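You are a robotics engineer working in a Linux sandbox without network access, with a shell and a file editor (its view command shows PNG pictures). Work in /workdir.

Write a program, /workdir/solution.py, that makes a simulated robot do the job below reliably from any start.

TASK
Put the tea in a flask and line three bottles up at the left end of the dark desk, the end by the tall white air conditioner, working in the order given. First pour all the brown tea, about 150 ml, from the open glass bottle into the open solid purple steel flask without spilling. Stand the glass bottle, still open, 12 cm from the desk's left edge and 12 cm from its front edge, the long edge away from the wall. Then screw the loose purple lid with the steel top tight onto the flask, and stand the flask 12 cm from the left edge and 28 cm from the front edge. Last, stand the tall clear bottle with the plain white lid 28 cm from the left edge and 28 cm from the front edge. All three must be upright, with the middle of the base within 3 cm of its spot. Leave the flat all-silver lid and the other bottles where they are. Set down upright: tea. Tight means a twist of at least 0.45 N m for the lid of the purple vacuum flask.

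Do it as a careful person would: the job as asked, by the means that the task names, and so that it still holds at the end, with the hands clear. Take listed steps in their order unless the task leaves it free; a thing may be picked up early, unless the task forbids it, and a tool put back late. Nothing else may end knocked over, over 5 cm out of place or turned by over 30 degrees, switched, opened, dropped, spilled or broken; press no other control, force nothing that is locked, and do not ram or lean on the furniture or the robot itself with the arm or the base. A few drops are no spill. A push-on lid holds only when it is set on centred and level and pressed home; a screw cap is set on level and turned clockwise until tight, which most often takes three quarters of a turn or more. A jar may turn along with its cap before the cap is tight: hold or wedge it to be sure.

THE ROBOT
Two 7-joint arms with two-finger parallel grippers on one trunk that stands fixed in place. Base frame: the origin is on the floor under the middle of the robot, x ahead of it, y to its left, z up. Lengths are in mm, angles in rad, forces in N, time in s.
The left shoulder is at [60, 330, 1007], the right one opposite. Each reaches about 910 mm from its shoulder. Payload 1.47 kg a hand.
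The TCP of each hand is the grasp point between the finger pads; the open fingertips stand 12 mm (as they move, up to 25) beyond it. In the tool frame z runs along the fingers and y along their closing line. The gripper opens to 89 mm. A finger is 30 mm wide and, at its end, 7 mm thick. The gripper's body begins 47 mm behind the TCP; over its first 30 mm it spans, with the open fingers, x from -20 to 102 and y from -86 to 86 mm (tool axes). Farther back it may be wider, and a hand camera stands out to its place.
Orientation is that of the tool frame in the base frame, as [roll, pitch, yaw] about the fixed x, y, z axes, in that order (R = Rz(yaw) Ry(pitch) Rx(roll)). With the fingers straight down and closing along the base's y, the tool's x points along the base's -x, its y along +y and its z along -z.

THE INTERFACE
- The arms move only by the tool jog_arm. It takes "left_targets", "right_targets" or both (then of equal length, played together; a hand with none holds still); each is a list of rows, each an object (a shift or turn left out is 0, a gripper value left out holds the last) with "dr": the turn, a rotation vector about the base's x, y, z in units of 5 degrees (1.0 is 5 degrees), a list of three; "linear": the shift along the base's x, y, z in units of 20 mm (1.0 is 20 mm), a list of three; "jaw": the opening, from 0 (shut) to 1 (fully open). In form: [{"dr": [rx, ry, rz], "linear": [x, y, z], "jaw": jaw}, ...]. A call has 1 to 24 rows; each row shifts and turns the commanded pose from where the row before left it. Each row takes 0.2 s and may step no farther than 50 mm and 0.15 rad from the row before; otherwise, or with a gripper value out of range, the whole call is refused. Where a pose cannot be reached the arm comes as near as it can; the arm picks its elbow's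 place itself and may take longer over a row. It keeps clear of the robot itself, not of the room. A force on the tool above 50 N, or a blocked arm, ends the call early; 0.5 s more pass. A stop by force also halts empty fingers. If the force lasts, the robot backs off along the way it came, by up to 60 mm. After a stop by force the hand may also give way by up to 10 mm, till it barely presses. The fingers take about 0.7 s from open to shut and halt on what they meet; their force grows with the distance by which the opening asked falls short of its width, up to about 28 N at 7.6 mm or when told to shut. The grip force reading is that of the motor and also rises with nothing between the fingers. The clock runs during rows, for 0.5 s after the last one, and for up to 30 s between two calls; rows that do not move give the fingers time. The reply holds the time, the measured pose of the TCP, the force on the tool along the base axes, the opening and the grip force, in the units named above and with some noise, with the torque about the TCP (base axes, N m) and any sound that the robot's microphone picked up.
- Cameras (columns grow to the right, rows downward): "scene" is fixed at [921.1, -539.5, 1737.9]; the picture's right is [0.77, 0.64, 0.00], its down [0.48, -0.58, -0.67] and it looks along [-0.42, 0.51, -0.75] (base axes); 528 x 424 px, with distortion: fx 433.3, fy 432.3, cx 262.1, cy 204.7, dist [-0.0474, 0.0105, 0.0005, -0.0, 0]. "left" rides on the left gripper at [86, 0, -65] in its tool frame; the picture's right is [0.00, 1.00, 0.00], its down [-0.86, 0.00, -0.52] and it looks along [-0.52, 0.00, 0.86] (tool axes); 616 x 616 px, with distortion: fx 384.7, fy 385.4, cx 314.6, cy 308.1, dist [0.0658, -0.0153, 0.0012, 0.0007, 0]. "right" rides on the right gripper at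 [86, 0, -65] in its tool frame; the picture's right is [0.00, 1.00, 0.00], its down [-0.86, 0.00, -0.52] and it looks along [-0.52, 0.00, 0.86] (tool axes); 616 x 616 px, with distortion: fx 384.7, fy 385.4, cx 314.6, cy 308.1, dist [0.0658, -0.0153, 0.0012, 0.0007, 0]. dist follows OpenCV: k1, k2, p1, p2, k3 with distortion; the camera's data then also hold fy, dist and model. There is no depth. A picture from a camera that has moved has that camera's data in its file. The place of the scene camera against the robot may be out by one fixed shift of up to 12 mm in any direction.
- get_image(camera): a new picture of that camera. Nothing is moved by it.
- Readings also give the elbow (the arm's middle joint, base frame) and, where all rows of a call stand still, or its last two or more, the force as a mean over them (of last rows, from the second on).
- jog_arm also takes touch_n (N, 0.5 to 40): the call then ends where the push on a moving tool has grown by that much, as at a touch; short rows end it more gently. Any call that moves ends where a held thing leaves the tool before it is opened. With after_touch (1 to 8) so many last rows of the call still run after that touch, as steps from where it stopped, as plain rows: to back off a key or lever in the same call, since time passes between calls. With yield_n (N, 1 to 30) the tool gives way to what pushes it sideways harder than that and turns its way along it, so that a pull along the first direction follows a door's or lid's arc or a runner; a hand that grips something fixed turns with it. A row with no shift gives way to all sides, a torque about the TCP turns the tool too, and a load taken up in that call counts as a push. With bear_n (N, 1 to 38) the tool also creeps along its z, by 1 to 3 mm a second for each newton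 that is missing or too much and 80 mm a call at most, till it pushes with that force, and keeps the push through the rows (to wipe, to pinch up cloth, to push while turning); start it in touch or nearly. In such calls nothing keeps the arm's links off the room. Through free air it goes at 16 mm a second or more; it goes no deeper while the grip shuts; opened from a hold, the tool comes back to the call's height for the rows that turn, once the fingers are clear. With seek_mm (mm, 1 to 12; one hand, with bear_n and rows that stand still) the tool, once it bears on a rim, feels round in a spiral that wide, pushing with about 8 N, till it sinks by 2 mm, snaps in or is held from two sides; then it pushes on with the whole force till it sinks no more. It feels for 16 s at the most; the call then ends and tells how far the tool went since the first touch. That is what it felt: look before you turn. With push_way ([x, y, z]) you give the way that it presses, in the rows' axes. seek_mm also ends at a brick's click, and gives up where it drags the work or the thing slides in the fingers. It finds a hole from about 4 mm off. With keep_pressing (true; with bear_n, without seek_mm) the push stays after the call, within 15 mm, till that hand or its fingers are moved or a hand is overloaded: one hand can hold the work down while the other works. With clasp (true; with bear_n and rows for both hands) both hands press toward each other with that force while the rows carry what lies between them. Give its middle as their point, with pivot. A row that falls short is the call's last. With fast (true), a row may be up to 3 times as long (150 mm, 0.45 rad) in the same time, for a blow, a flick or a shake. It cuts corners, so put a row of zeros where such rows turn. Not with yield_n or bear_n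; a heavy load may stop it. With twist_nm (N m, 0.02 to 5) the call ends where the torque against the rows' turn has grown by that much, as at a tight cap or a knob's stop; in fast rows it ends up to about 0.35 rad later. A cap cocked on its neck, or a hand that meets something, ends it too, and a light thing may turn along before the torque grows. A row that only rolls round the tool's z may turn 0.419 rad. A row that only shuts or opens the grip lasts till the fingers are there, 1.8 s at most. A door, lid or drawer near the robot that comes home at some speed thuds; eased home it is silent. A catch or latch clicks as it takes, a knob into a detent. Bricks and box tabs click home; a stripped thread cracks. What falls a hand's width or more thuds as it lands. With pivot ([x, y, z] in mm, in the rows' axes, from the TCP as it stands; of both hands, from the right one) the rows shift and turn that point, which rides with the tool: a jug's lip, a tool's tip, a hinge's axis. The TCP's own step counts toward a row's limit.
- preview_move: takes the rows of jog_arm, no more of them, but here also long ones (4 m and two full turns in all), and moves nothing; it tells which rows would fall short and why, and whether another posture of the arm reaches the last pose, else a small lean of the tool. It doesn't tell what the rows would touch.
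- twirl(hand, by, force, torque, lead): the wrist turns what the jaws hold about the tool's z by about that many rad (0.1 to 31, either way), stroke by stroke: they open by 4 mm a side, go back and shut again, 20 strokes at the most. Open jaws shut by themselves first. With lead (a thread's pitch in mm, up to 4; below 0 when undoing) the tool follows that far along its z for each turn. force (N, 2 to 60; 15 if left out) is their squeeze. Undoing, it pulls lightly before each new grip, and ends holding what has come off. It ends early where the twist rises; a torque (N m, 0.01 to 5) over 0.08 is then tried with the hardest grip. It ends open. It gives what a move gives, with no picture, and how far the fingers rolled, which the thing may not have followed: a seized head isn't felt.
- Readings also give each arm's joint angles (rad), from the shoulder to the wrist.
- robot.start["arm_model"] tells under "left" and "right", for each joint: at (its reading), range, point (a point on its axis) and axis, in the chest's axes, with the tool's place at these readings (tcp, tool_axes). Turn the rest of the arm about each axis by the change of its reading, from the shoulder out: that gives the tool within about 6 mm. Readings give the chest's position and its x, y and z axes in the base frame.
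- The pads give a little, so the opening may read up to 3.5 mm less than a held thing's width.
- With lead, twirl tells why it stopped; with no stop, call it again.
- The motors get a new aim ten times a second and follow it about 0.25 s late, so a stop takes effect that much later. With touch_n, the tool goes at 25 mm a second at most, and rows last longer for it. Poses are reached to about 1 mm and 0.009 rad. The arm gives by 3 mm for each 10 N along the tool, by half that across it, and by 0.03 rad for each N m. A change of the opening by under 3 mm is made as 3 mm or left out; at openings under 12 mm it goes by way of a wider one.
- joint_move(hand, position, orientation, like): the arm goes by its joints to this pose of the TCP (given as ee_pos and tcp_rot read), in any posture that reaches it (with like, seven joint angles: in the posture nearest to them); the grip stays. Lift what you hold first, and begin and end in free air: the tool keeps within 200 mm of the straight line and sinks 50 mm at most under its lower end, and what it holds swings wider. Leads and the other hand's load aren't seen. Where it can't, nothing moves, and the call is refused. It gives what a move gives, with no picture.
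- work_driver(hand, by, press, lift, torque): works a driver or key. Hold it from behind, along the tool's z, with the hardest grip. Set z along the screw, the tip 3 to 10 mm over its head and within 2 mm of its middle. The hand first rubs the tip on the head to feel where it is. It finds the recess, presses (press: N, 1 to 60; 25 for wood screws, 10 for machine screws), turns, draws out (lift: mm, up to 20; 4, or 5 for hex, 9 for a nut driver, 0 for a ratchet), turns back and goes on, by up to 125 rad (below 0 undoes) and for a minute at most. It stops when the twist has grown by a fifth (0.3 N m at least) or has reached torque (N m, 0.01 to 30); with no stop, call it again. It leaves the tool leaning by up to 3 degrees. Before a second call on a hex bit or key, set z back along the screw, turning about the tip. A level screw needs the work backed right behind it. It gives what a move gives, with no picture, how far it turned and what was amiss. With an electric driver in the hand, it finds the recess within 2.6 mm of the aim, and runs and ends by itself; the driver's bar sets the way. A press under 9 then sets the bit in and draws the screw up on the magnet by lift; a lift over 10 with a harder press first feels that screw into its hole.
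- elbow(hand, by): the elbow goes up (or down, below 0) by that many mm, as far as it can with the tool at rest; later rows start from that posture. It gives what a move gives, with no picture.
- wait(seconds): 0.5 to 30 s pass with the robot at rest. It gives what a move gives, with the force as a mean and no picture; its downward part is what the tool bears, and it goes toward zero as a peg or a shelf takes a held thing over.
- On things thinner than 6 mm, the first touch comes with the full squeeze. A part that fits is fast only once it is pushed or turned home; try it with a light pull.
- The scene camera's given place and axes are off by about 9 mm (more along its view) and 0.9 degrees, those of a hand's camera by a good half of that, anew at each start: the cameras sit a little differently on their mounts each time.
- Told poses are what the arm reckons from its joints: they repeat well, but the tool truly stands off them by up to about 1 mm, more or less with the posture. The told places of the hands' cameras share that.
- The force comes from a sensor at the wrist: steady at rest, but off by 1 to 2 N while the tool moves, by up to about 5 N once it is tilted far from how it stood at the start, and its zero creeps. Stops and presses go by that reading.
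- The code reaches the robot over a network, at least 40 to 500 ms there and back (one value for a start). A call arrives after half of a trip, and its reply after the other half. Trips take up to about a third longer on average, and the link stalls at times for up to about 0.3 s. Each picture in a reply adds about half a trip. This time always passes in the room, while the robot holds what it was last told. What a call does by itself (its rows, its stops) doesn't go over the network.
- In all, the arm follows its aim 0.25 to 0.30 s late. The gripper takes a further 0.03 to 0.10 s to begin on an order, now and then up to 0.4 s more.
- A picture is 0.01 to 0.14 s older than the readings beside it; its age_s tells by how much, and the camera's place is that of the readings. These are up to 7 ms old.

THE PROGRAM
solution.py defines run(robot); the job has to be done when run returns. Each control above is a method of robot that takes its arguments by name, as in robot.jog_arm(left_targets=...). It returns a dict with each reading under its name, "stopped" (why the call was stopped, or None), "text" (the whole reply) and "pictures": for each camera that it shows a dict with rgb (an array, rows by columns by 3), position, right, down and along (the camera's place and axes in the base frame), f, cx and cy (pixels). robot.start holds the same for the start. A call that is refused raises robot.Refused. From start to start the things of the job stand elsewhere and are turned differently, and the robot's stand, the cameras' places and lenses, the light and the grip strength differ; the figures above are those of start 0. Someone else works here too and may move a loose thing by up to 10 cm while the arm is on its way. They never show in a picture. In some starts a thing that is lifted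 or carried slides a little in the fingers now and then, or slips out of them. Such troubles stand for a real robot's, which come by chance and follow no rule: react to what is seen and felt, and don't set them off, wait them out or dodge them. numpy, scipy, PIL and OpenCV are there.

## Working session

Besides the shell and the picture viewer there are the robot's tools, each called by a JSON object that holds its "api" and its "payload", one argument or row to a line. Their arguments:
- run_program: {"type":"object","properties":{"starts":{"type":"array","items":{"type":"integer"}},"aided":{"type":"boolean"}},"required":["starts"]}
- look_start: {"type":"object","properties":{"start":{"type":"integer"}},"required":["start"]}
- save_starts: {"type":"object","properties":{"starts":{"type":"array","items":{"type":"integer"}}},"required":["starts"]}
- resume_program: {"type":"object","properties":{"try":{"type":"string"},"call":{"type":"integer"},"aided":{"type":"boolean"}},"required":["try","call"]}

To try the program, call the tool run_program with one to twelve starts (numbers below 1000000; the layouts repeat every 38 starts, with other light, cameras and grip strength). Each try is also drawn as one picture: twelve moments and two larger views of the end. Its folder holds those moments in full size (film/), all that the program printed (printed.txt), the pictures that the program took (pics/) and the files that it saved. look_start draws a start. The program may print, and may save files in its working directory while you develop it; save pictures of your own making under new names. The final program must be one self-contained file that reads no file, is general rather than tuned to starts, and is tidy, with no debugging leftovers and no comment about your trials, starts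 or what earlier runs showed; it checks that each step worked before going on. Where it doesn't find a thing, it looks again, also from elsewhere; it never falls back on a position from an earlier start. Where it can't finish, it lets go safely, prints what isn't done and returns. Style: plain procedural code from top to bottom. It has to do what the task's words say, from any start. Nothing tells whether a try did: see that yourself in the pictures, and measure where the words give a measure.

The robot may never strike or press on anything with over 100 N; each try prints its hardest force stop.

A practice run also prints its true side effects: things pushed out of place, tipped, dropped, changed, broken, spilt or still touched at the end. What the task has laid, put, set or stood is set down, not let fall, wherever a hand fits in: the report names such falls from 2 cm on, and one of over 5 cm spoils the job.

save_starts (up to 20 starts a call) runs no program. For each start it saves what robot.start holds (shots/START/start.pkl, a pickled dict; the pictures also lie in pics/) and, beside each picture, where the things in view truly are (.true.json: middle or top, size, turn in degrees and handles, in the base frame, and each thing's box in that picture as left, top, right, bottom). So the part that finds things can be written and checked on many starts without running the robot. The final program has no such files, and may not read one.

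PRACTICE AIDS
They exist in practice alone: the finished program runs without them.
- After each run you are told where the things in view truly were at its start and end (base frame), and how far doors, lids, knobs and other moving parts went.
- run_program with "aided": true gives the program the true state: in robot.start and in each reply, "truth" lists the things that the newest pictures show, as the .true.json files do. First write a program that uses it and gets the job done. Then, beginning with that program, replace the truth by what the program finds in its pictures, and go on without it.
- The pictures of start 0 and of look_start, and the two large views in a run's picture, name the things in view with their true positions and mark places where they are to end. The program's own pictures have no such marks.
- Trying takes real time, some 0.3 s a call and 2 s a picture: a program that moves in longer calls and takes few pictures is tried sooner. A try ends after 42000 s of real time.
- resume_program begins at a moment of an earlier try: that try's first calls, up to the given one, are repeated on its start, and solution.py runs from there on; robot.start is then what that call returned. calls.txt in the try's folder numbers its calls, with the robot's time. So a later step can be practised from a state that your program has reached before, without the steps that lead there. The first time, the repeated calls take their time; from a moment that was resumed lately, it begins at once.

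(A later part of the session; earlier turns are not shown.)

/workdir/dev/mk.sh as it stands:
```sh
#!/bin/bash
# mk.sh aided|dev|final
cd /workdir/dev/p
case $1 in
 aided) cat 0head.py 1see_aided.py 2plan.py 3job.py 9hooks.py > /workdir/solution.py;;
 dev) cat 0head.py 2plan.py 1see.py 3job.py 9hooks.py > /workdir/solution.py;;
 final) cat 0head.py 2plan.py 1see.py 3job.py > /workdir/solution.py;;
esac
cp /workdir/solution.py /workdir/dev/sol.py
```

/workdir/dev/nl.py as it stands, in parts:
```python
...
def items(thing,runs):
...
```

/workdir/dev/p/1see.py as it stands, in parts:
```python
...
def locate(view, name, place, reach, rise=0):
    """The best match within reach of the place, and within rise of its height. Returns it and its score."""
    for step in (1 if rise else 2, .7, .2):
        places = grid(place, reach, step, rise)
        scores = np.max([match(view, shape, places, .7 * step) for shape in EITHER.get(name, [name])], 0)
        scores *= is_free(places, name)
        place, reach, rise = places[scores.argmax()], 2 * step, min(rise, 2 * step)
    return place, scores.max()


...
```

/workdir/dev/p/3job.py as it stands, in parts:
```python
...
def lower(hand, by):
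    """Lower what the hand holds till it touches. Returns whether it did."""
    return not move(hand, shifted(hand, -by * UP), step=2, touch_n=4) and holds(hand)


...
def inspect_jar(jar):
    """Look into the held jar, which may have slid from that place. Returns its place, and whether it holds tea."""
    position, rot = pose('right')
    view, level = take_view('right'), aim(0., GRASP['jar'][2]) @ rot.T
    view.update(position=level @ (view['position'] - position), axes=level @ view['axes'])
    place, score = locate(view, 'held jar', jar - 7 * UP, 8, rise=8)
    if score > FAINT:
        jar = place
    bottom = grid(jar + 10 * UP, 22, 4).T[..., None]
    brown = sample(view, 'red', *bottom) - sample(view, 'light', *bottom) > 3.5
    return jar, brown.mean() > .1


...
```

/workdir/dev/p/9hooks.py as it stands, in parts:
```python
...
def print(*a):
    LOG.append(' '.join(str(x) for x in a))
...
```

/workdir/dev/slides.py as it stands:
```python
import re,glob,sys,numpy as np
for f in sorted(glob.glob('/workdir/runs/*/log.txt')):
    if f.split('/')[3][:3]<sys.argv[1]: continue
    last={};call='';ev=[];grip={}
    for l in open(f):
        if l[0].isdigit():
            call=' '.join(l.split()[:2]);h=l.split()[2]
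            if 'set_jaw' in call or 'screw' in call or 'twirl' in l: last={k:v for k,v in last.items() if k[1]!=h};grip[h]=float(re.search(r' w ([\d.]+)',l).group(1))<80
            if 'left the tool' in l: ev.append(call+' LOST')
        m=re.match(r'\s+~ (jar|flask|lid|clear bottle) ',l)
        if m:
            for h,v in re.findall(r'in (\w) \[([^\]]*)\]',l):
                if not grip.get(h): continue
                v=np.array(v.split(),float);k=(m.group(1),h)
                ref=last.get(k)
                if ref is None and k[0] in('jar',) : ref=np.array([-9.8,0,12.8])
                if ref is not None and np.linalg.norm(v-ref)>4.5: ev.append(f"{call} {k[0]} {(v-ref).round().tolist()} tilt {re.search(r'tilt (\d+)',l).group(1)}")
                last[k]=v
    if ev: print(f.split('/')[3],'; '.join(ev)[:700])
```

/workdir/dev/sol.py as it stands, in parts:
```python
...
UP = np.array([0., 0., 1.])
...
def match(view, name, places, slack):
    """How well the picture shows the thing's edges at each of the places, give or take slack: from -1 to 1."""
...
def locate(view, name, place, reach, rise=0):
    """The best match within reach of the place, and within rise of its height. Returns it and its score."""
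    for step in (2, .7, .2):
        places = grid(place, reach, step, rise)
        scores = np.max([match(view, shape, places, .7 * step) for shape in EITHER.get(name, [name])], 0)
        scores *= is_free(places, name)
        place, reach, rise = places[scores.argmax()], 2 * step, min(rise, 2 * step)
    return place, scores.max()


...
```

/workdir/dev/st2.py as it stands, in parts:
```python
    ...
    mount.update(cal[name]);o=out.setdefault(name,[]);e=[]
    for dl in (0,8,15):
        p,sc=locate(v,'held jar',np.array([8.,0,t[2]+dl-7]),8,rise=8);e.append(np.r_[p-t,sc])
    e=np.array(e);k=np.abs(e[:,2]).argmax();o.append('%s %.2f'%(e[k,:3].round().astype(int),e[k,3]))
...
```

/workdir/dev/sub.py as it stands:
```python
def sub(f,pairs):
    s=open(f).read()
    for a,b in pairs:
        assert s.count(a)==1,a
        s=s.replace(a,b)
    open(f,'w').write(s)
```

```bash
cd /workdir/dev; python3 - <<'E'
from sub import sub
sub('p/1see.py',[("for step in (2, .7, .2):","for step in (1 if rise else 2, .7, .2):")])
E
time python3 st2.py 2>&1 | grep -v -e Warn -e return | head -40; cd ..;  bash dev/mk.sh dev
```

```text
010_start1 [ 2  0 -1] 0.37 | [ 2  0 -2] 0.38 | [ 2  0 -2] 0.37 | [ 2  0 -2] 0.39 | [-3  5  4] 0.16 | [ 2  1 -2] 0.46 | [2 0 0] 0.35
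010_start10 [1 0 0] 0.42 | [ 0  0 -2] 0.40 | [ 1  0 -2] 0.42 | [-4  2  2] 0.21 | [-7  5  4] 0.17 | [ 0  0 -2] 0.44 | [ 0 -1  0] 0.37
010_start2 [ 6  1 -1] 0.34 | [ 8  0 -2] 0.32 | [ 8  0 -3] 0.27 | [2 5 3] 0.15 | [ 7  1 -3] 0.28 | [ 7  1 -3] 0.29 | [ 7  0 -1] 0.23
010_start4 [-2  0 -1] 0.39 | [-2  1 -2] 0.38 | [-2  1 -2] 0.37 | [-2  2 -3] 0.36 | [-2  2 -3] 0.41 | [-2  2 -3] 0.40 | [-2  1 -1] 0.34
010_start5 [ 2  2 -1] 0.41 | [ 2  0 -3] 0.38 | [ 2  0 -2] 0.38 | [ 2  0 -3] 0.42 | [ 1  0 -3] 0.35 | [ 2  1 -4] 0.43 | [0 3 0] 0.26
010_start6 [ 0 -2 -2] 0.30 | [-1 -2 -2] 0.40 | [ 0 -2 -2] 0.40 | [ 0 -2 -2] 0.42 | [ 0 -2 -2] 0.40 | [-1 -2 -2] 0.43 | [ 0 -2 -2] 0.24
010_start7 [2 0 0] 0.44 | [ 2 -1 -1] 0.50 | [ 3 -2 -1] 0.49 | [ 3 -2 -2] 0.45 | [ 3 -1 -2] 0.47 | [ 3 -2 -2] 0.47 | [ 4 -1  0] 0.39
010_start8 [1 0 0] 0.31 | [ 1  0 -1] 0.31 | [ 1  0 -1] 0.32 | [ 1  0 -1] 0.33 | [ 1 -1 -1] 0.38 | [ 1 -1 -2] 0.40 | [0 1 1] 0.25
real	0m25.828s
user	0m24.:00s
sys	0m0.871s
```

```bash
cd /workdir/dev; python3 - <<'E'
from sub import sub
sub('p/1see.py',[("for step in (1 if rise else 2, .7, .2):","for step in (2, .7, .2):")])
sub('p/3job.py',[("jar - 7 * UP, 8, rise=8)","jar - 8 * UP, 8, rise=10)")])
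sub('st2.py',[("t[2]+dl-7]),8,rise=8)","t[2]+dl-8]),8,rise=10)"),("(0,8,15)","(-1,0,7,14)")])
E
python3 st2.py 2>&1 | grep -v -e Warn -e return | head -40; cd ..;  bash dev/mk.sh dev
```

```text
010_start1 [2 0 0] 0.38 | [ 2  0 -1] 0.39 | [ 2  0 -2] 0.37 | [ 2  0 -2] 0.39 | [ 1  1 -2] 0.40 | [ 2  1 -2] 0.46 | [2 0 0] 0.35
010_start10 [1 0 0] 0.40 | [ 1  0 -2] 0.39 | [ 1  0 -2] 0.43 | [ 0 -1 -2] 0.45 | [ 0  0 -2] 0.44 | [ 0  0 -2] 0.43 | [ 0 -1  0] 0.37
010_start2 [ 6  1 -1] 0.33 | [ 8  0 -2] 0.31 | [ 8  0 -3] 0.27 | [ -3   3 -15] 0.19 | [ 8  1 -3] 0.28 | [ 8  1 -3] 0.29 | [ 7  0 -1] 0.21
010_start4 [-2  0 -1] 0.38 | [-2  1 -2] 0.37 | [-2  1 -2] 0.37 | [-2  2 -3] 0.36 | [-2  2 -3] 0.41 | [-2  2 -3] 0.40 | [-2  1 -1] 0.34
010_start5 [ 2  2 -1] 0.41 | [ 2  0 -2] 0.36 | [ 2  0 -2] 0.39 | [ 2  0 -3] 0.42 | [ 2  0 -3] 0.42 | [ 2  1 -4] 0.43 | [ 2  2 -2] 0.33
010_start6 [ 0 -2 -2] 0.30 | [-1 -2 -2] 0.42 | [ 0 -2 -2] 0.38 | [ 0 -2 -2] 0.42 | [ 0 -2 -2] 0.40 | [-1 -2 -2] 0.43 | [ 0 -2 -2] 0.24
010_start7 [2 0 0] 0.44 | [ 2 -1 -1] 0.51 | [ 3 -2 -1] 0.49 | [ 3 -2 -2] 0.45 | [ 3 -1 -2] 0.46 | [ 3 -2 -2] 0.47 | [ 4 -1  0] 0.39
010_start8 [2 0 0] 0.31 | [ 1  0 -1] 0.31 | [ 1  0 -1] 0.32 | [ 1  0 -1] 0.33 | [ 1  0 -1] 0.39 | [ 1  0 -2] 0.39 | [  3   0 -22] 0.33
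```

```bash
cd /workdir/dev; python3 - <<'E'
from sub import sub
sub('p/3job.py',[("jar - 8 * UP, 8, rise=10)","jar - 6 * UP, 8, rise=8)")])
sub('st2.py',[("t[2]+dl-8]),8,rise=10)","t[2]+dl-6]),8,rise=8)"),("(-1,0,7,14)","(-3,-2,-1,0,7,13)")])
E
python3 st2.py 2>&1 | grep -v -e Warn -e return | head -40; cd ..;  bash dev/mk.sh dev
```

```text
010_start1 [2 0 0] 0.38 | [ 2  0 -1] 0.39 | [ 2  0 -2] 0.37 | [ 2  0 -2] 0.38 | [ 1  1 -2] 0.40 | [ 2  1 -2] 0.46 | [2 0 0] 0.35
010_start10 [1 0 0] 0.40 | [ 1  0 -2] 0.39 | [ 1  0 -2] 0.43 | [ 0 -1 -2] 0.45 | [ 0  0 -2] 0.44 | [ 0  0 -2] 0.43 | [ 0 -1  0] 0.37
010_start2 [ 6  1 -1] 0.33 | [ 8  0 -2] 0.31 | [ 8  0 -3] 0.27 | [ 8  0 -3] 0.29 | [ 8  1 -3] 0.28 | [ 7  1 -4] 0.29 | [ 7  0 -1] 0.21
010_start4 [-2  0 -1] 0.38 | [-2  1 -2] 0.37 | [-2  1 -2] 0.37 | [-2  2 -3] 0.36 | [-2  2 -3] 0.41 | [-2  2 -3] 0.40 | [-2  1 -1] 0.34
010_start5 [ 2  2 -1] 0.41 | [ 2  0 -2] 0.36 | [ 2  0 -2] 0.39 | [ 2  0 -3] 0.42 | [ 2  0 -3] 0.42 | [ 2  1 -4] 0.42 | [ 2  2 -2] 0.33
010_start6 [ 0 -2 -2] 0.30 | [-1 -2 -2] 0.42 | [ 0 -2 -2] 0.38 | [ 0 -2 -2] 0.42 | [ 0 -2 -2] 0.40 | [-1 -2 -2] 0.43 | [ 0 -2 -3] 0.21
010_start7 [ -8  -1 -12] 0.18 | [ 2 -1 -1] 0.51 | [ 3 -2 -1] 0.49 | [ 3 -2 -2] 0.45 | [ 3 -1 -2] 0.46 | [ 3 -2 -2] 0.47 | [ 4 -1  0] 0.39
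010_start8 [ -1   0 -19] 0.24 | [ 1  0 -1] 0.31 | [ 1  0 -1] 0.32 | [ 1  0 -1] 0.33 | [ 1  0 -1] 0.39 | [ 1  0 -2] 0.39 | [0 1 1] 0.25
```

{"api": "run_program", "payload": {
  "starts": [7,31,32,33,34,35,36,37],
  "aided": true
}}

```text
start 7: the program ran to its end; ended at 571 s after 232 calls; force stops 0; side effects: none; picture: runs/016_start7/film.png
truly, at the start (base frame, mm): yellow glass tea bottle middle [610.0, -288.0, 956.0], turned -27.0 degrees; purple vacuum flask middle [547.0, -128.0, 977.0], turned 30.0 degrees; clear bottle with the white lid middle [750.0, -100.0, 976.0], turned -90.0 degrees; lid of the purple vacuum flask middle [420.0, -130.0, 893.0], turned -90.0 degrees
truly, at the end (base frame, mm): yellow glass tea bottle middle [466.0, 229.0, 956.0], turned -3.0 degrees; purple vacuum flask middle [625.0, 228.0, 977.0], turned 75.0 degrees; desk top [696.0, -350.0, 875.0], turned -90.0 degrees; clear bottle with the white lid middle [625.0, 67.0, 976.0], turned -70.0 degrees; yellow straw cap middle [515.0, -799.0, 1099.0], turned -156.0 degrees; lid of the green water bottle middle [640.0, -439.0, 1077.0], turned -82.0 degrees; lid of the lamb bottle middle [511.0, -801.0, 994.0], turned -156.0 degrees; lid of the yellow glass tea bottle middle [450.0, -450.0, 886.0], turned -90.0 degrees; lid of the lilac water bottle middle [704.0, -633.0, 1077.0], turned -168.0 degrees
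truly, parts that move: catch button of the pink jug slides from 0 (shut) to 3 (open) mm: -0 at the start, -0 to -0 on the way, -0 at the end; stiff handle of the pink jug turns from -30 (shut) to 90 (open) degrees: -30.9 at the start, -30.9 to -30.9 on the way, -30.9 at the end; flip cover of the pink jug turns from 0 (shut) to 125 (open) degrees: 0.2 at the start, 0.2 to 0.2 on the way, 0.2 at the end; stiff carrying ring of the black bottle turns from -14 (shut) to 90 (open) degrees: -14.5 at the start, -14.5 to -14.5 on the way, -14.5 at the end
   track l jar 110 0.15 shift 98.0 err [-90.9  37.6] UNSEEN

start 31: the program ran to its end; ended at 520 s after 209 calls; force stops 0; side effects: none; picture: runs/016_start31/film.png
truly, at the start (base frame, mm): yellow glass tea bottle middle [633.0, -240.0, 956.0], turned 72.0 degrees; purple vacuum flask middle [584.0, -97.0, 977.0], turned -35.0 degrees; desk top [746.0, -350.0, 875.0], turned -90.0 degrees; clear bottle with the white lid middle [800.0, -100.0, 976.0], turned -90.0 degrees; lid of the purple vacuum flask middle [470.0, -130.0, 893.0], turned -90.0 degrees
truly, at the end (base frame, mm): yellow glass tea bottle middle [516.0, 230.0, 956.0], turned 137.0 degrees; purple vacuum flask middle [678.0, 228.0, 977.0], turned 13.0 degrees; desk top [746.0, -350.0, 875.0], turned -90.0 degrees; clear bottle with the white lid middle [675.0, 68.0, 976.0], turned -69.0 degrees; lid of the green water bottle middle [690.0, -439.0, 1077.0], turned -82.0 degrees
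truly, parts that move: catch button of the pink jug slides from 0 (shut) to 3 (open) mm: -0 at the start, -0 to -0 on the way, -0 at the end; stiff handle of the pink jug turns from -30 (shut) to 90 (open) degrees: -30.9 at the start, -30.9 to -30.9 on the way, -30.9 at the end; stiff carrying ring of the black bottle turns from -14 (shut) to 90 (open) degrees: -14.5 at the start, -14.5 to -14.5 on the way, -14.5 at the end; flip cover of the pink jug turns from 0 (shut) to 125 (open) degrees: 0.2 at the start, 0.2 to 0.2 on the way, 0.2 at the end

start 32: the program ran to its end; ended at 605 s after 232 calls; force stops 0; side effects: none; picture: runs/016_start32/film.png
truly, at the start (base frame, mm): yellow glass tea bottle middle [597.0, -284.0, 956.0], turned 131.0 degrees; purple vacuum flask middle [543.0, -121.0, 977.0], turned 115.0 degrees; clear bottle with the white lid middle [750.0, -100.0, 976.0], turned -90.0 degrees; lid of the purple vacuum flask middle [420.0, -130.0, 893.0], turned -90.0 degrees
truly, at the end (base frame, mm): yellow glass tea bottle middle [465.0, 230.0, 956.0], turned 169.0 degrees; purple vacuum flask middle [625.0, 229.0, 977.0], turned 151.0 degrees; desk top [696.0, -350.0, 875.0], turned -90.0 degrees; clear bottle with the white lid middle [623.0, 67.0, 976.0], turned -67.0 degrees; yellow straw cap middle [515.0, -799.0, 1099.0], turned -156.0 degrees; lid of the green water bottle middle [640.0, -439.0, 1077.0], turned -82.0 degrees; lid of the lamb bottle middle [511.0, -801.0, 994.0], turned -156.0 degrees; lid of the yellow glass tea bottle middle [450.0, -450.0, 886.0], turned -90.0 degrees
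truly, parts that move: catch button of the pink jug slides from 0 (shut) to 3 (open) mm: -0 at the start, -0 to -0 on the way, -0 at the end; stiff handle of the pink jug turns from -30 (shut) to 90 (open) degrees: -30.9 at the start, -30.9 to -30.9 on the way, -30.9 at the end; flip cover of the pink jug turns from 0 (shut) to 125 (open) degrees: 0.2 at the start, 0.2 to 0.2 on the way, 0.2 at the end; stiff carrying ring of the black bottle turns from -14 (shut) to 90 (open) degrees: -14.5 at the start, -14.5 to -14.5 on the way, -14.5 at the end

start 33: the program ran to its end; ended at 499 s after 209 calls; force stops 0; side effects: none; picture: runs/016_start33/film.png
truly, at the start (base frame, mm): yellow glass tea bottle middle [598.0, -254.0, 956.0], turned -172.0 degrees; purple vacuum flask middle [558.0, -83.0, 977.0], turned 150.0 degrees; desk top [696.0, -350.0, 875.0], turned -90.0 degrees; clear bottle with the white lid middle [750.0, -100.0, 976.0], turned -90.0 degrees; lid of the purple vacuum flask middle [420.0, -130.0, 893.0], turned -90.0 degrees
truly, at the end (base frame, mm): yellow glass tea bottle middle [463.0, 231.0, 956.0], turned -135.0 degrees; purple vacuum flask middle [622.0, 231.0, 977.0], turned -157.0 degrees; desk top [696.0, -350.0, 875.0], turned -90.0 degrees; clear bottle with the white lid middle [621.0, 70.0, 976.0], turned -71.0 degrees; lid of the green water bottle middle [640.0, -439.0, 1077.0], turned -82.0 degrees; lid of the lamb bottle middle [511.0, -801.0, 994.0], turned -156.0 degrees; lid of the yellow glass tea bottle middle [450.0, -450.0, 886.0], turned -90.0 degrees
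truly, parts that move: catch button of the pink jug slides from 0 (shut) to 3 (open) mm: -0 at the start, -0 to -0 on the way, -0 at the end; stiff handle of the pink jug turns from -30 (shut) to 90 (open) degrees: -30.9 at the start, -30.9 to -30.9 on the way, -30.9 at the end; stiff carrying ring of the black bottle turns from -14 (shut) to 90 (open) degrees: -14.5 at the start, -14.5 to -14.5 on the way, -14.5 at the end; flip cover of the pink jug turns from 0 (shut) to 125 (open) degrees: 0.2 at the start, 0.2 to 0.2 on the way, 0.2 at the end

start 34: the program ran to its end; ended at 523 s after 209 calls; force stops 0; side effects: none; picture: runs/016_start34/film.png
truly, at the start (base frame, mm): yellow glass tea bottle middle [525.0, -357.0, 956.0], turned 27.0 degrees; purple vacuum flask middle [485.0, -123.0, 977.0], turned -148.0 degrees; desk top [646.0, -400.0, 875.0], turned -90.0 degrees; clear bottle with the white lid middle [700.0, -150.0, 976.0], turned -90.0 degrees; lid of the purple vacuum flask middle [370.0, -180.0, 893.0], turned -90.0 degrees; lid of the green water bottle middle [590.0, -489.0, 1077.0], turned -82.0 degrees; lid of the clear bottle with the white lid middle [700.0, -155.0, 1053.0], turned -90.0 degrees
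truly, at the end (base frame, mm): yellow glass tea bottle middle [415.0, 181.0, 956.0], turned 91.0 degrees; purple vacuum flask middle [573.0, 179.0, 977.0], turned -106.0 degrees; desk top [646.0, -400.0, 875.0], turned -90.0 degrees; clear bottle with the white lid middle [572.0, 22.0, 976.0], turned -66.0 degrees; lid of the green water bottle middle [590.0, -489.0, 1077.0], turned -82.0 degrees; wrist strap of the green bottle middle [595.0, -525.0, 1013.0]; lid of the yellow glass tea bottle middle [400.0, -500.0, 886.0], turned -90.0 degrees; green water bottle middle [589.0, -484.0, 981.0], turned -82.0 degrees; lid of the lamb bottle middle [461.0, -851.0, 994.0], turned -156.0 degrees; wrist strap of the lilac bottle middle [619.0, -690.0, 1013.0]
truly, parts that move: catch button of the pink jug slides from 0 (shut) to 3 (open) mm: -0 at the start, -0 to -0 on the way, -0 at the end; flip cover of the pink jug turns from 0 (shut) to 125 (open) degrees: 0.2 at the start, 0.2 to 0.2 on the way, 0.2 at the end; stiff handle of the pink jug turns from -30 (shut) to 90 (open) degrees: -30.9 at the start, -30.9 to -30.9 on the way, -30.9 at the end; stiff carrying ring of the black bottle turns from -14 (shut) to 90 (open) degrees: -14.5 at the start, -14.5 to -14.5 on the way, -14.5 at the end

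start 35: the program ran to its end; ended at 667 s after 249 calls; force stops 0; side effects: none; picture: runs/016_start35/film.png
truly, at the start (base frame, mm): yellow glass tea bottle middle [649.0, -229.0, 956.0], turned 164.0 degrees; purple vacuum flask middle [632.0, -101.0, 977.0], turned -141.0 degrees; desk top [746.0, -350.0, 875.0], turned -90.0 degrees; clear bottle with the white lid middle [800.0, -100.0, 976.0], turned -90.0 degrees; lid of the purple vacuum flask middle [470.0, -130.0, 893.0], turned -90.0 degrees
truly, at the end (base frame, mm): yellow glass tea bottle middle [516.0, 230.0, 956.0], turned 177.0 degrees; purple vacuum flask middle [674.0, 230.0, 977.0], turned -95.0 degrees; desk top [746.0, -350.0, 875.0], turned -90.0 degrees; clear bottle with the white lid middle [673.0, 69.0, 976.0], turned -69.0 degrees
truly, parts that move: catch button of the pink jug slides from 0 (shut) to 3 (open) mm: -0 at the start, -0 to -0 on the way, -0 at the end; stiff handle of the pink jug turns from -30 (shut) to 90 (open) degrees: -30.9 at the start, -30.9 to -30.9 on the way, -30.9 at the end; stiff carrying ring of the black bottle turns from -14 (shut) to 90 (open) degrees: -14.5 at the start, -14.5 to -14.5 on the way, -14.5 at the end; flip cover of the pink jug turns from 0 (shut) to 125 (open) degrees: 0.2 at the start, 0.2 to 0.2 on the way, 0.2 at the end

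start 36: the program ran to its end; ended at 548 s after 209 calls; force stops 0; side effects: none; picture: runs/016_start36/film.png
truly, at the start (base frame, mm): yellow glass tea bottle middle [636.0, -214.0, 956.0], turned -99.0 degrees; purple vacuum flask middle [617.0, -93.0, 977.0], turned -62.0 degrees; desk top [746.0, -350.0, 875.0], turned -90.0 degrees; clear bottle with the white lid middle [800.0, -100.0, 976.0], turned -90.0 degrees; lid of the purple vacuum flask middle [470.0, -130.0, 893.0], turned -90.0 degrees
truly, at the end (base frame, mm): yellow glass tea bottle middle [514.0, 229.0, 956.0], turned -72.0 degrees; purple vacuum flask middle [677.0, 228.0, 977.0], turned -10.0 degrees; desk top [746.0, -350.0, 875.0], turned -90.0 degrees; clear bottle with the white lid middle [674.0, 68.0, 976.0], turned -71.0 degrees; lid of the green water bottle middle [690.0, -439.0, 1077.0], turned -82.0 degrees
truly, parts that move: catch button of the pink jug slides from 0 (shut) to 3 (open) mm: -0 at the start, -0 to -0 on the way, -0 at the end; stiff handle of the pink jug turns from -30 (shut) to 90 (open) degrees: -30.9 at the start, -30.9 to -30.9 on the way, -30.9 at the end; stiff carrying ring of the black bottle turns from -14 (shut) to 90 (open) degrees: -14.5 at the start, -14.5 to -14.5 on the way, -14.5 at the end; flip cover of the pink jug turns from 0 (shut) to 125 (open) degrees: 0.2 at the start, 0.2 to 0.2 on the way, 0.2 at the end

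start 37: the program ran to its end; ended at 617 s after 275 calls; force stops 0; side effects: none; picture: runs/016_start37/film.png
truly, at the start (base frame, mm): yellow glass tea bottle middle [536.0, -309.0, 956.0], turned -134.0 degrees; purple vacuum flask middle [488.0, -122.0, 977.0], turned -106.0 degrees; desk top [646.0, -350.0, 875.0], turned -90.0 degrees; clear bottle with the white lid middle [700.0, -100.0, 976.0], turned -90.0 degrees; lid of the purple vacuum flask middle [370.0, -130.0, 893.0], turned -90.0 degrees
truly, at the end (base frame, mm): yellow glass tea bottle middle [417.0, 229.0, 956.0], turned -82.0 degrees; purple vacuum flask middle [574.0, 230.0, 977.0], turned -61.0 degrees; desk top [646.0, -350.0, 875.0], turned -90.0 degrees; clear bottle with the white lid middle [573.0, 69.0, 976.0], turned -68.0 degrees; lid of the green water bottle middle [590.0, -439.0, 1077.0], turned -82.0 degrees; lid of the lamb bottle middle [461.0, -801.0, 994.0], turned -156.0 degrees; wrist strap of the lilac bottle middle [618.0, -640.0, 1013.0]; lid of the yellow glass tea bottle middle [400.0, -450.0, 886.0], turned -90.0 degrees; green water bottle middle [589.0, -434.0, 981.0], turned -82.0 degrees; lid of the purple vacuum flask middle [574.0, 230.0, 1077.0], turned 49.0 degrees; strap of the lamb bottle middle [411.0, -823.0, 982.0]
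truly, parts that move: catch button of the pink jug slides from 0 (shut) to 3 (open) mm: -0 at the start, -0 to -0 on the way, -0 at the end; stiff handle of the pink jug turns from -30 (shut) to 90 (open) degrees: -30.9 at the start, -30.9 to -30.9 on the way, -30.9 at the end; flip cover of the pink jug turns from 0 (shut) to 125 (open) degrees: 0.2 at the start, 0.2 to 0.2 on the way, 0.2 at the end; stiff carrying ring of the black bottle turns from -14 (shut) to 90 (open) degrees: -14.5 at the start, -14.5 to -14.5 on the way, -14.5 at the end
113 close_flask>fetch_lid>move l t212 [519.4, 106.8, 1135.1] q [0.5, 0.2, -0.1, 1.4, 0.0, 1.6, -0.6] F [-0.4, 0.3, 0.2] w 0.0 heard: thud stopped in row 9 (left hand): the held thing left the tool
```

```bash
cd /workdir; python3 dev/slides.py 016; for d in runs/016_*; do echo $d; grep -h -B1 "jar slid" $d/log.txt | grep -v "^--" | awk '/locate/{s=$NF} /jar slid/{sub(/.*tea/,""); printf "%s %s |", $0, s} END{print ""}' | sed 's/  */ /g; s/\[ /[/g' | cut -c1-520; done
```

```text
016_start32 167 bring>carry>move flask [-18.0, 1.0, 20.0] tilt 0; 167 bring>carry>move lid [-19.0, -1.0, 19.0] tilt 0
016_start37 82 bring>carry>move jar [-6.0, 0.0, 3.0] tilt 0; 113 close_flask>fetch_lid>move LOST
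016_start7 167 bring>carry>move flask [-19.0, 1.0, 18.0] tilt 0; 167 bring>carry>move lid [-18.0, -0.0, 18.0] tilt 0
runs/016_start31
 [1.6 1.8 -2.9] True true [1.3 0. -0.8] 0.44 | [2. 1.8 -3. ] True true [1.6 -0.2 -0.1] 0.42 | [1.7 0.9 -2.5] False true [1.6 -0.1 0.2] 0.40 | [1.7 0.6 -2.3] False true [1.6 0.3 0.4] 0.46 | [1.9 0.8 -2.5] False true [1.3 -0. -0.2] 0.48 | [1.4 0.5 -2.5] False true [1. -0.1 0. ] 0.45 | [1.6 0.5 -2.7] False true [0.9 -0.3 0. ] 0.50 | [1.8 0.5 -2.7] False true [1.2 0. 0.5] 0.53 | [1.8 1.2 -2.2] False true [1.6 -0.4 -0.1] 0.41 |
runs/016_start32
 [1.5 -0.7 -1.8] True true [-0.5 -0.1 0.3] 0.36 | [1.5 -1. -1.8] True true [-0.4 0.2 -0.3] 0.30 | [1.5 -1.5 -1.6] False true [0.4 -0. 0.9] 0.40 | [1.3 -1.1 -1.6] False true [-0.2 0.3 0.6] 0.37 | [1.3 -1.3 -1.6] False true [-0.1 0.2 0.8] 0.36 | [1.1 -1.5 -1.6] False true [-0.5 -0.4 0.9] 0.37 | [1.5 -1.7 -1.6] False true [-0.4 0.6 0.8] 0.38 | [1.2 -1.3 -2. ] False true [0. -0. 1.] 0.42 | [1.2 -1. -3.1] False true [0.3 -0.1 -0.9] 0.29 |
runs/016_start33
 [0.9 0.7 -2. ] True true [0.5 0.1 0.1] 0.40 | [1.4 0.2 -2. ] True true [1.5 0.1 -0.1] 0.40 | [1.2 -0.3 -2. ] False true [0.4 -0.1 -1.1] 0.37 | [1.2 -0.1 -1.8] False true [0.9 -0.2 0. ] 0.40 | [1.2 -0.5 -2. ] False true [0.6 0.1 -0.3] 0.39 | [1.2 -0.3 -2. ] False true [0.5 -0.6 -0.8] 0.40 | [1. -0.6 -2. ] False true [1.1 -0.2 -0.7] 0.40 | [1.3 -0.8 -2. ] False true [0.5 -0.2 -0.1] 0.44 | [1.7 0.9 -2.4] False true [1.3 0.2 -0.1] 0.36 |
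runs/016_start34
 [2.2 -0.9 -2.9] True true [3.8 0.5 -0.1] 0.48 | [1.1 0. -2.7] True true [2.6 1. 0.3] 0.42 | [1.8 -1.1 -3.2] False true [2.9 -0.8 -1. ] 0.39 | [1.6 -0.9 -3.7] False true [2.9 -0.6 -1.3] 0.39 | [1.9 -1.2 -3.3] False true [3.3 -0.3 -1.4] 0.37 | [1.4 -1. -3.5] False true [3.4 -0.8 -1.4] 0.37 | [2.1 -1. -3.5] False true [3.2 -0.3 -1.2] 0.47 | [1.6 -1.2 -3.5] False true [3.5 -0.2 -1.5] 0.48 | [1.9 -0.7 -2. ] False true [3. -0.3 0.5] 0.37 |
runs/016_start35
 [0.5 0. -1. ] True true [1.1 0.2 -0.2] 0.37 | [0.8 -1.1 -2.8] True true [1.9 -0.6 -1.9] 0.35 | [1. -0.2 -4.6] False true [1.4 -0.2 -2.5] 0.41 | [1.4 -0.2 -4.6] False true [1.8 -0.2 -2.9] 0.40 | [1.4 -0.4 -4.8] False true [1.4 -0.2 -2.5] 0.39 | [1.6 -0.2 -5. ] False true [1.3 -0.4 -3.1] 0.40 | [1.6 0.1 -5. ] False true [1.9 0.5 -3.3] 0.37 | [1.6 0.4 -4.8] False true [1.6 0.8 -3. ] 0.40 | [1.8 -0.3 -3.5] False true [1.8 -0. -2.9] 0.33 |
runs/016_start36
 [1.6 1.8 -3.3] True true [1.6 -0.3 -0.4] 0.40 | [1.1 1.8 -3.5] True true [1.8 -0.4 -1. ] 0.40 | [1.5 0.5 -2.6] False true [1.5 -0.3 -0.6] 0.40 | [1.7 0.2 -2.8] False true [1.6 0.1 -0.4] 0.41 | [1.5 -0.3 -2.6] False true [2. -0.2 -0.4] 0.46 | [1.5 -0.3 -3. ] False true [2.1 -0.5 -0.6] 0.47 | [1.6 -0.1 -2.8] False true [1.4 0.3 -0. ] 0.48 | [1.6 -0.1 -3.2] False true [2.3 -0.5 -0.4] 0.46 | [1.6 1.9 -3.2] False true [2. 0.7 -0.7] 0.37 |
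runs/016_start37
 [1. 0.7 -2.2] True true [1.8 0.2 -0. ] 0.43 | [0.8 0.7 -2. ] True true [1.3 -0.7 0.3] 0.36 | [0.8 0. -2.4] False true [1.3 -0.2 -0.7] 0.33 | [0.7 -0.3 -2. ] False true [1.8 -0.3 -0.4] 0.34 | [1. -0.6 -2.1] False true [1.7 -0.6 -0.8] 0.35 | [0.8 -0.8 -2.3] False true [1.4 -0.5 -0.9] 0.35 | [1.2 -0.6 -2.5] False true [1.9 -0.3 -0.6] 0.36 | [0.8 -0.6 -2.3] False true [1.2 -0.3 -1.1] 0.43 | [1.5 0.9 -2.3] False true [2.5 -0.2 -0.2] 0.32 |
runs/016_start7
 [1.5 -1.3 -2.5] True true [2.3 0.2 -0.7] 0.44 | [1.5 -1.1 -2.7] True true [2.4 -0.2 -0.4] 0.43 | [3. -0.9 -4. ] False true [2.6 0.6 -0.2] 0.46 | [3. -0.9 -4.2] False true [2.9 1. -0.5] 0.46 | [3. -1.1 -4.2] False true [3.6 0.8 -1.1] 0.43 | [3. -1.1 -4.4] False true [3. 0.6 -0.3] 0.46 | [3. -0.9 -4.4] False true [3. 0.9 -0.6] 0.49 | [3. -0.7 -4.2] False true [2.7 1.2 -0.4] 0.49 | [3. -1.4 -4. ] False true [3.3 -0.2 -1.5] 0.37 |
```

```bash
cd /workdir; cat > dev/low.py <<'E'
import re,glob,sys
# lowest accepted scores and largest errors per thing
R={}
for f in sorted(glob.glob('/workdir/runs/*/log.txt')):
    if f.split('/')[3][:3]<sys.argv[1]: continue
    for l in open(f):
        m=re.match(r'\s+track (\w) ([a-z ]+) (\d+) ([-\d.]+) shift ([\d.]+) err \[([^\]]*)\] ?(\w*)',l)
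        if m:
            e=max(abs(float(x)) for x in m.group(6).split())
            R.setdefault((m.group(2),m.group(3),m.group(7).lower()),[]).append((float(m.group(4)),float(m.group(5)),e,f.split('/')[3]))
for k,v in sorted(R.items()): print(k,len(v),'min',min(v),'max',max(v)[0],'worst err',max(v,key=lambda x:x[2]) if not k[2] else '')
E
python3 dev/low.py 016; grep -h "rose to" runs/016_*/log.txt | sed 's/.* T //' | cut -c1-90; grep -c "plan .* None" runs/016_*/log.txt; grep -h "TOUCH" runs/016_*/log.txt | awk '{print $2}' | sort | uniq -c
```

```text
('clear bottle', '10', '') 40 min (0.2, 0.6, 2.0, '016_start36') max 0.56 worst err (0.44, 1.0, 2.6, '016_start31')
('clear bottle', '110', '') 16 min (0.38, 2.0, 1.8, '016_start35') max 0.55 worst err (0.55, 1.4, 2.2, '016_start31')
('closed flask', '10', '') 58 min (0.38, 2.1, 1.3, '016_start31') max 0.59 worst err (0.51, 1.7, 3.4, '016_start35')
('closed flask', '110', '') 18 min (0.53, 0.5, 0.2, '016_start37') max 0.59 worst err (0.54, 1.4, 2.5, '016_start35')
('flask', '10', '') 104 min (0.38, 0.4, 1.3, '016_start7') max 0.61 worst err (0.45, 4.6, 3.9, '016_start36')
('flask', '110', '') 8 min (0.54, 1.1, 0.8, '016_start37') max 0.6 worst err (0.57, 1.1, 1.7, '016_start35')
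('green bottle', '110', 'unseen') 1 min (0.16, 113.6, 115.4, '016_start35') max 0.16 worst err 
('jar', '10', '') 50 min (0.2, 0.5, 2.0, '016_start36') max 0.57 worst err (0.29, 0.9, 2.7, '016_start34')
('jar', '110', '') 18 min (0.33, 1.0, 1.5, '016_start37') max 0.54 worst err (0.47, 1.9, 2.1, '016_start34')
('jar', '110', 'unseen') 15 min (0.13, 41.5, 42.7, '016_start7') max 0.2 worst err 
('lid', '10', '') 50 min (0.49, 0.3, 0.7, '016_start32') max 0.62 worst err (0.55, 0.5, 3.0, '016_start35')
('lid', '110', '') 11 min (0.53, 0.9, 1.1, '016_start31') max 0.58 worst err (0.55, 0.7, 1.4, '016_start33')
[0.04, 0.03, -0.01] [0.09, 0.0, -0.05] 0.349 fingers rolled: 0.349 strokes: 2 stopped: the
[-0.09, -0.04, 0.02] [-0.09, -0.08, -0.09] 0.349 fingers rolled: 0.349 strokes: 2 stopped:
[0.06, -0.02, 0.02] [0.0, 0.0, -0.05] 0.349 fingers rolled: 0.349 strokes: 2 stopped: the 
[0.04, 0.01, 0.02] [0.5, -0.04, -0.23] 0.349 fingers rolled: 0.349 strokes: 2 stopped: the
[-0.05, 0.06, 0.0] [-0.08, -0.08, 0.08] 0.349 fingers rolled: 0.349 strokes: 2 stopped: th
[0.02, -0.07, 0.01] [0.07, 0.05, 0.08] 0.349 fingers rolled: 0.349 strokes: 2 stopped: the
[-0.07, -0.04, -0.02] [-0.12, 0.1, 0.14] 0.175 fingers rolled: 0.175 strokes: 2 stopped: t
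[0.04, -0.01, 0.0] [-0.31, 0.03, -0.04] 0.332 fingers rolled: 0.332 strokes: 2 stopped: th
runs/016_start31/log.txt:0
runs/016_start32/log.txt:0
runs/016_start33/log.txt:0
runs/016_start34/log.txt:0
runs/016_start35/log.txt:0
runs/016_start36/log.txt:0
runs/016_start37/log.txt:3
runs/016_start7/log.txt:0
      2 bring>carry>move
     35 carry>lower>move
      8 seat_lid>lower>move
```

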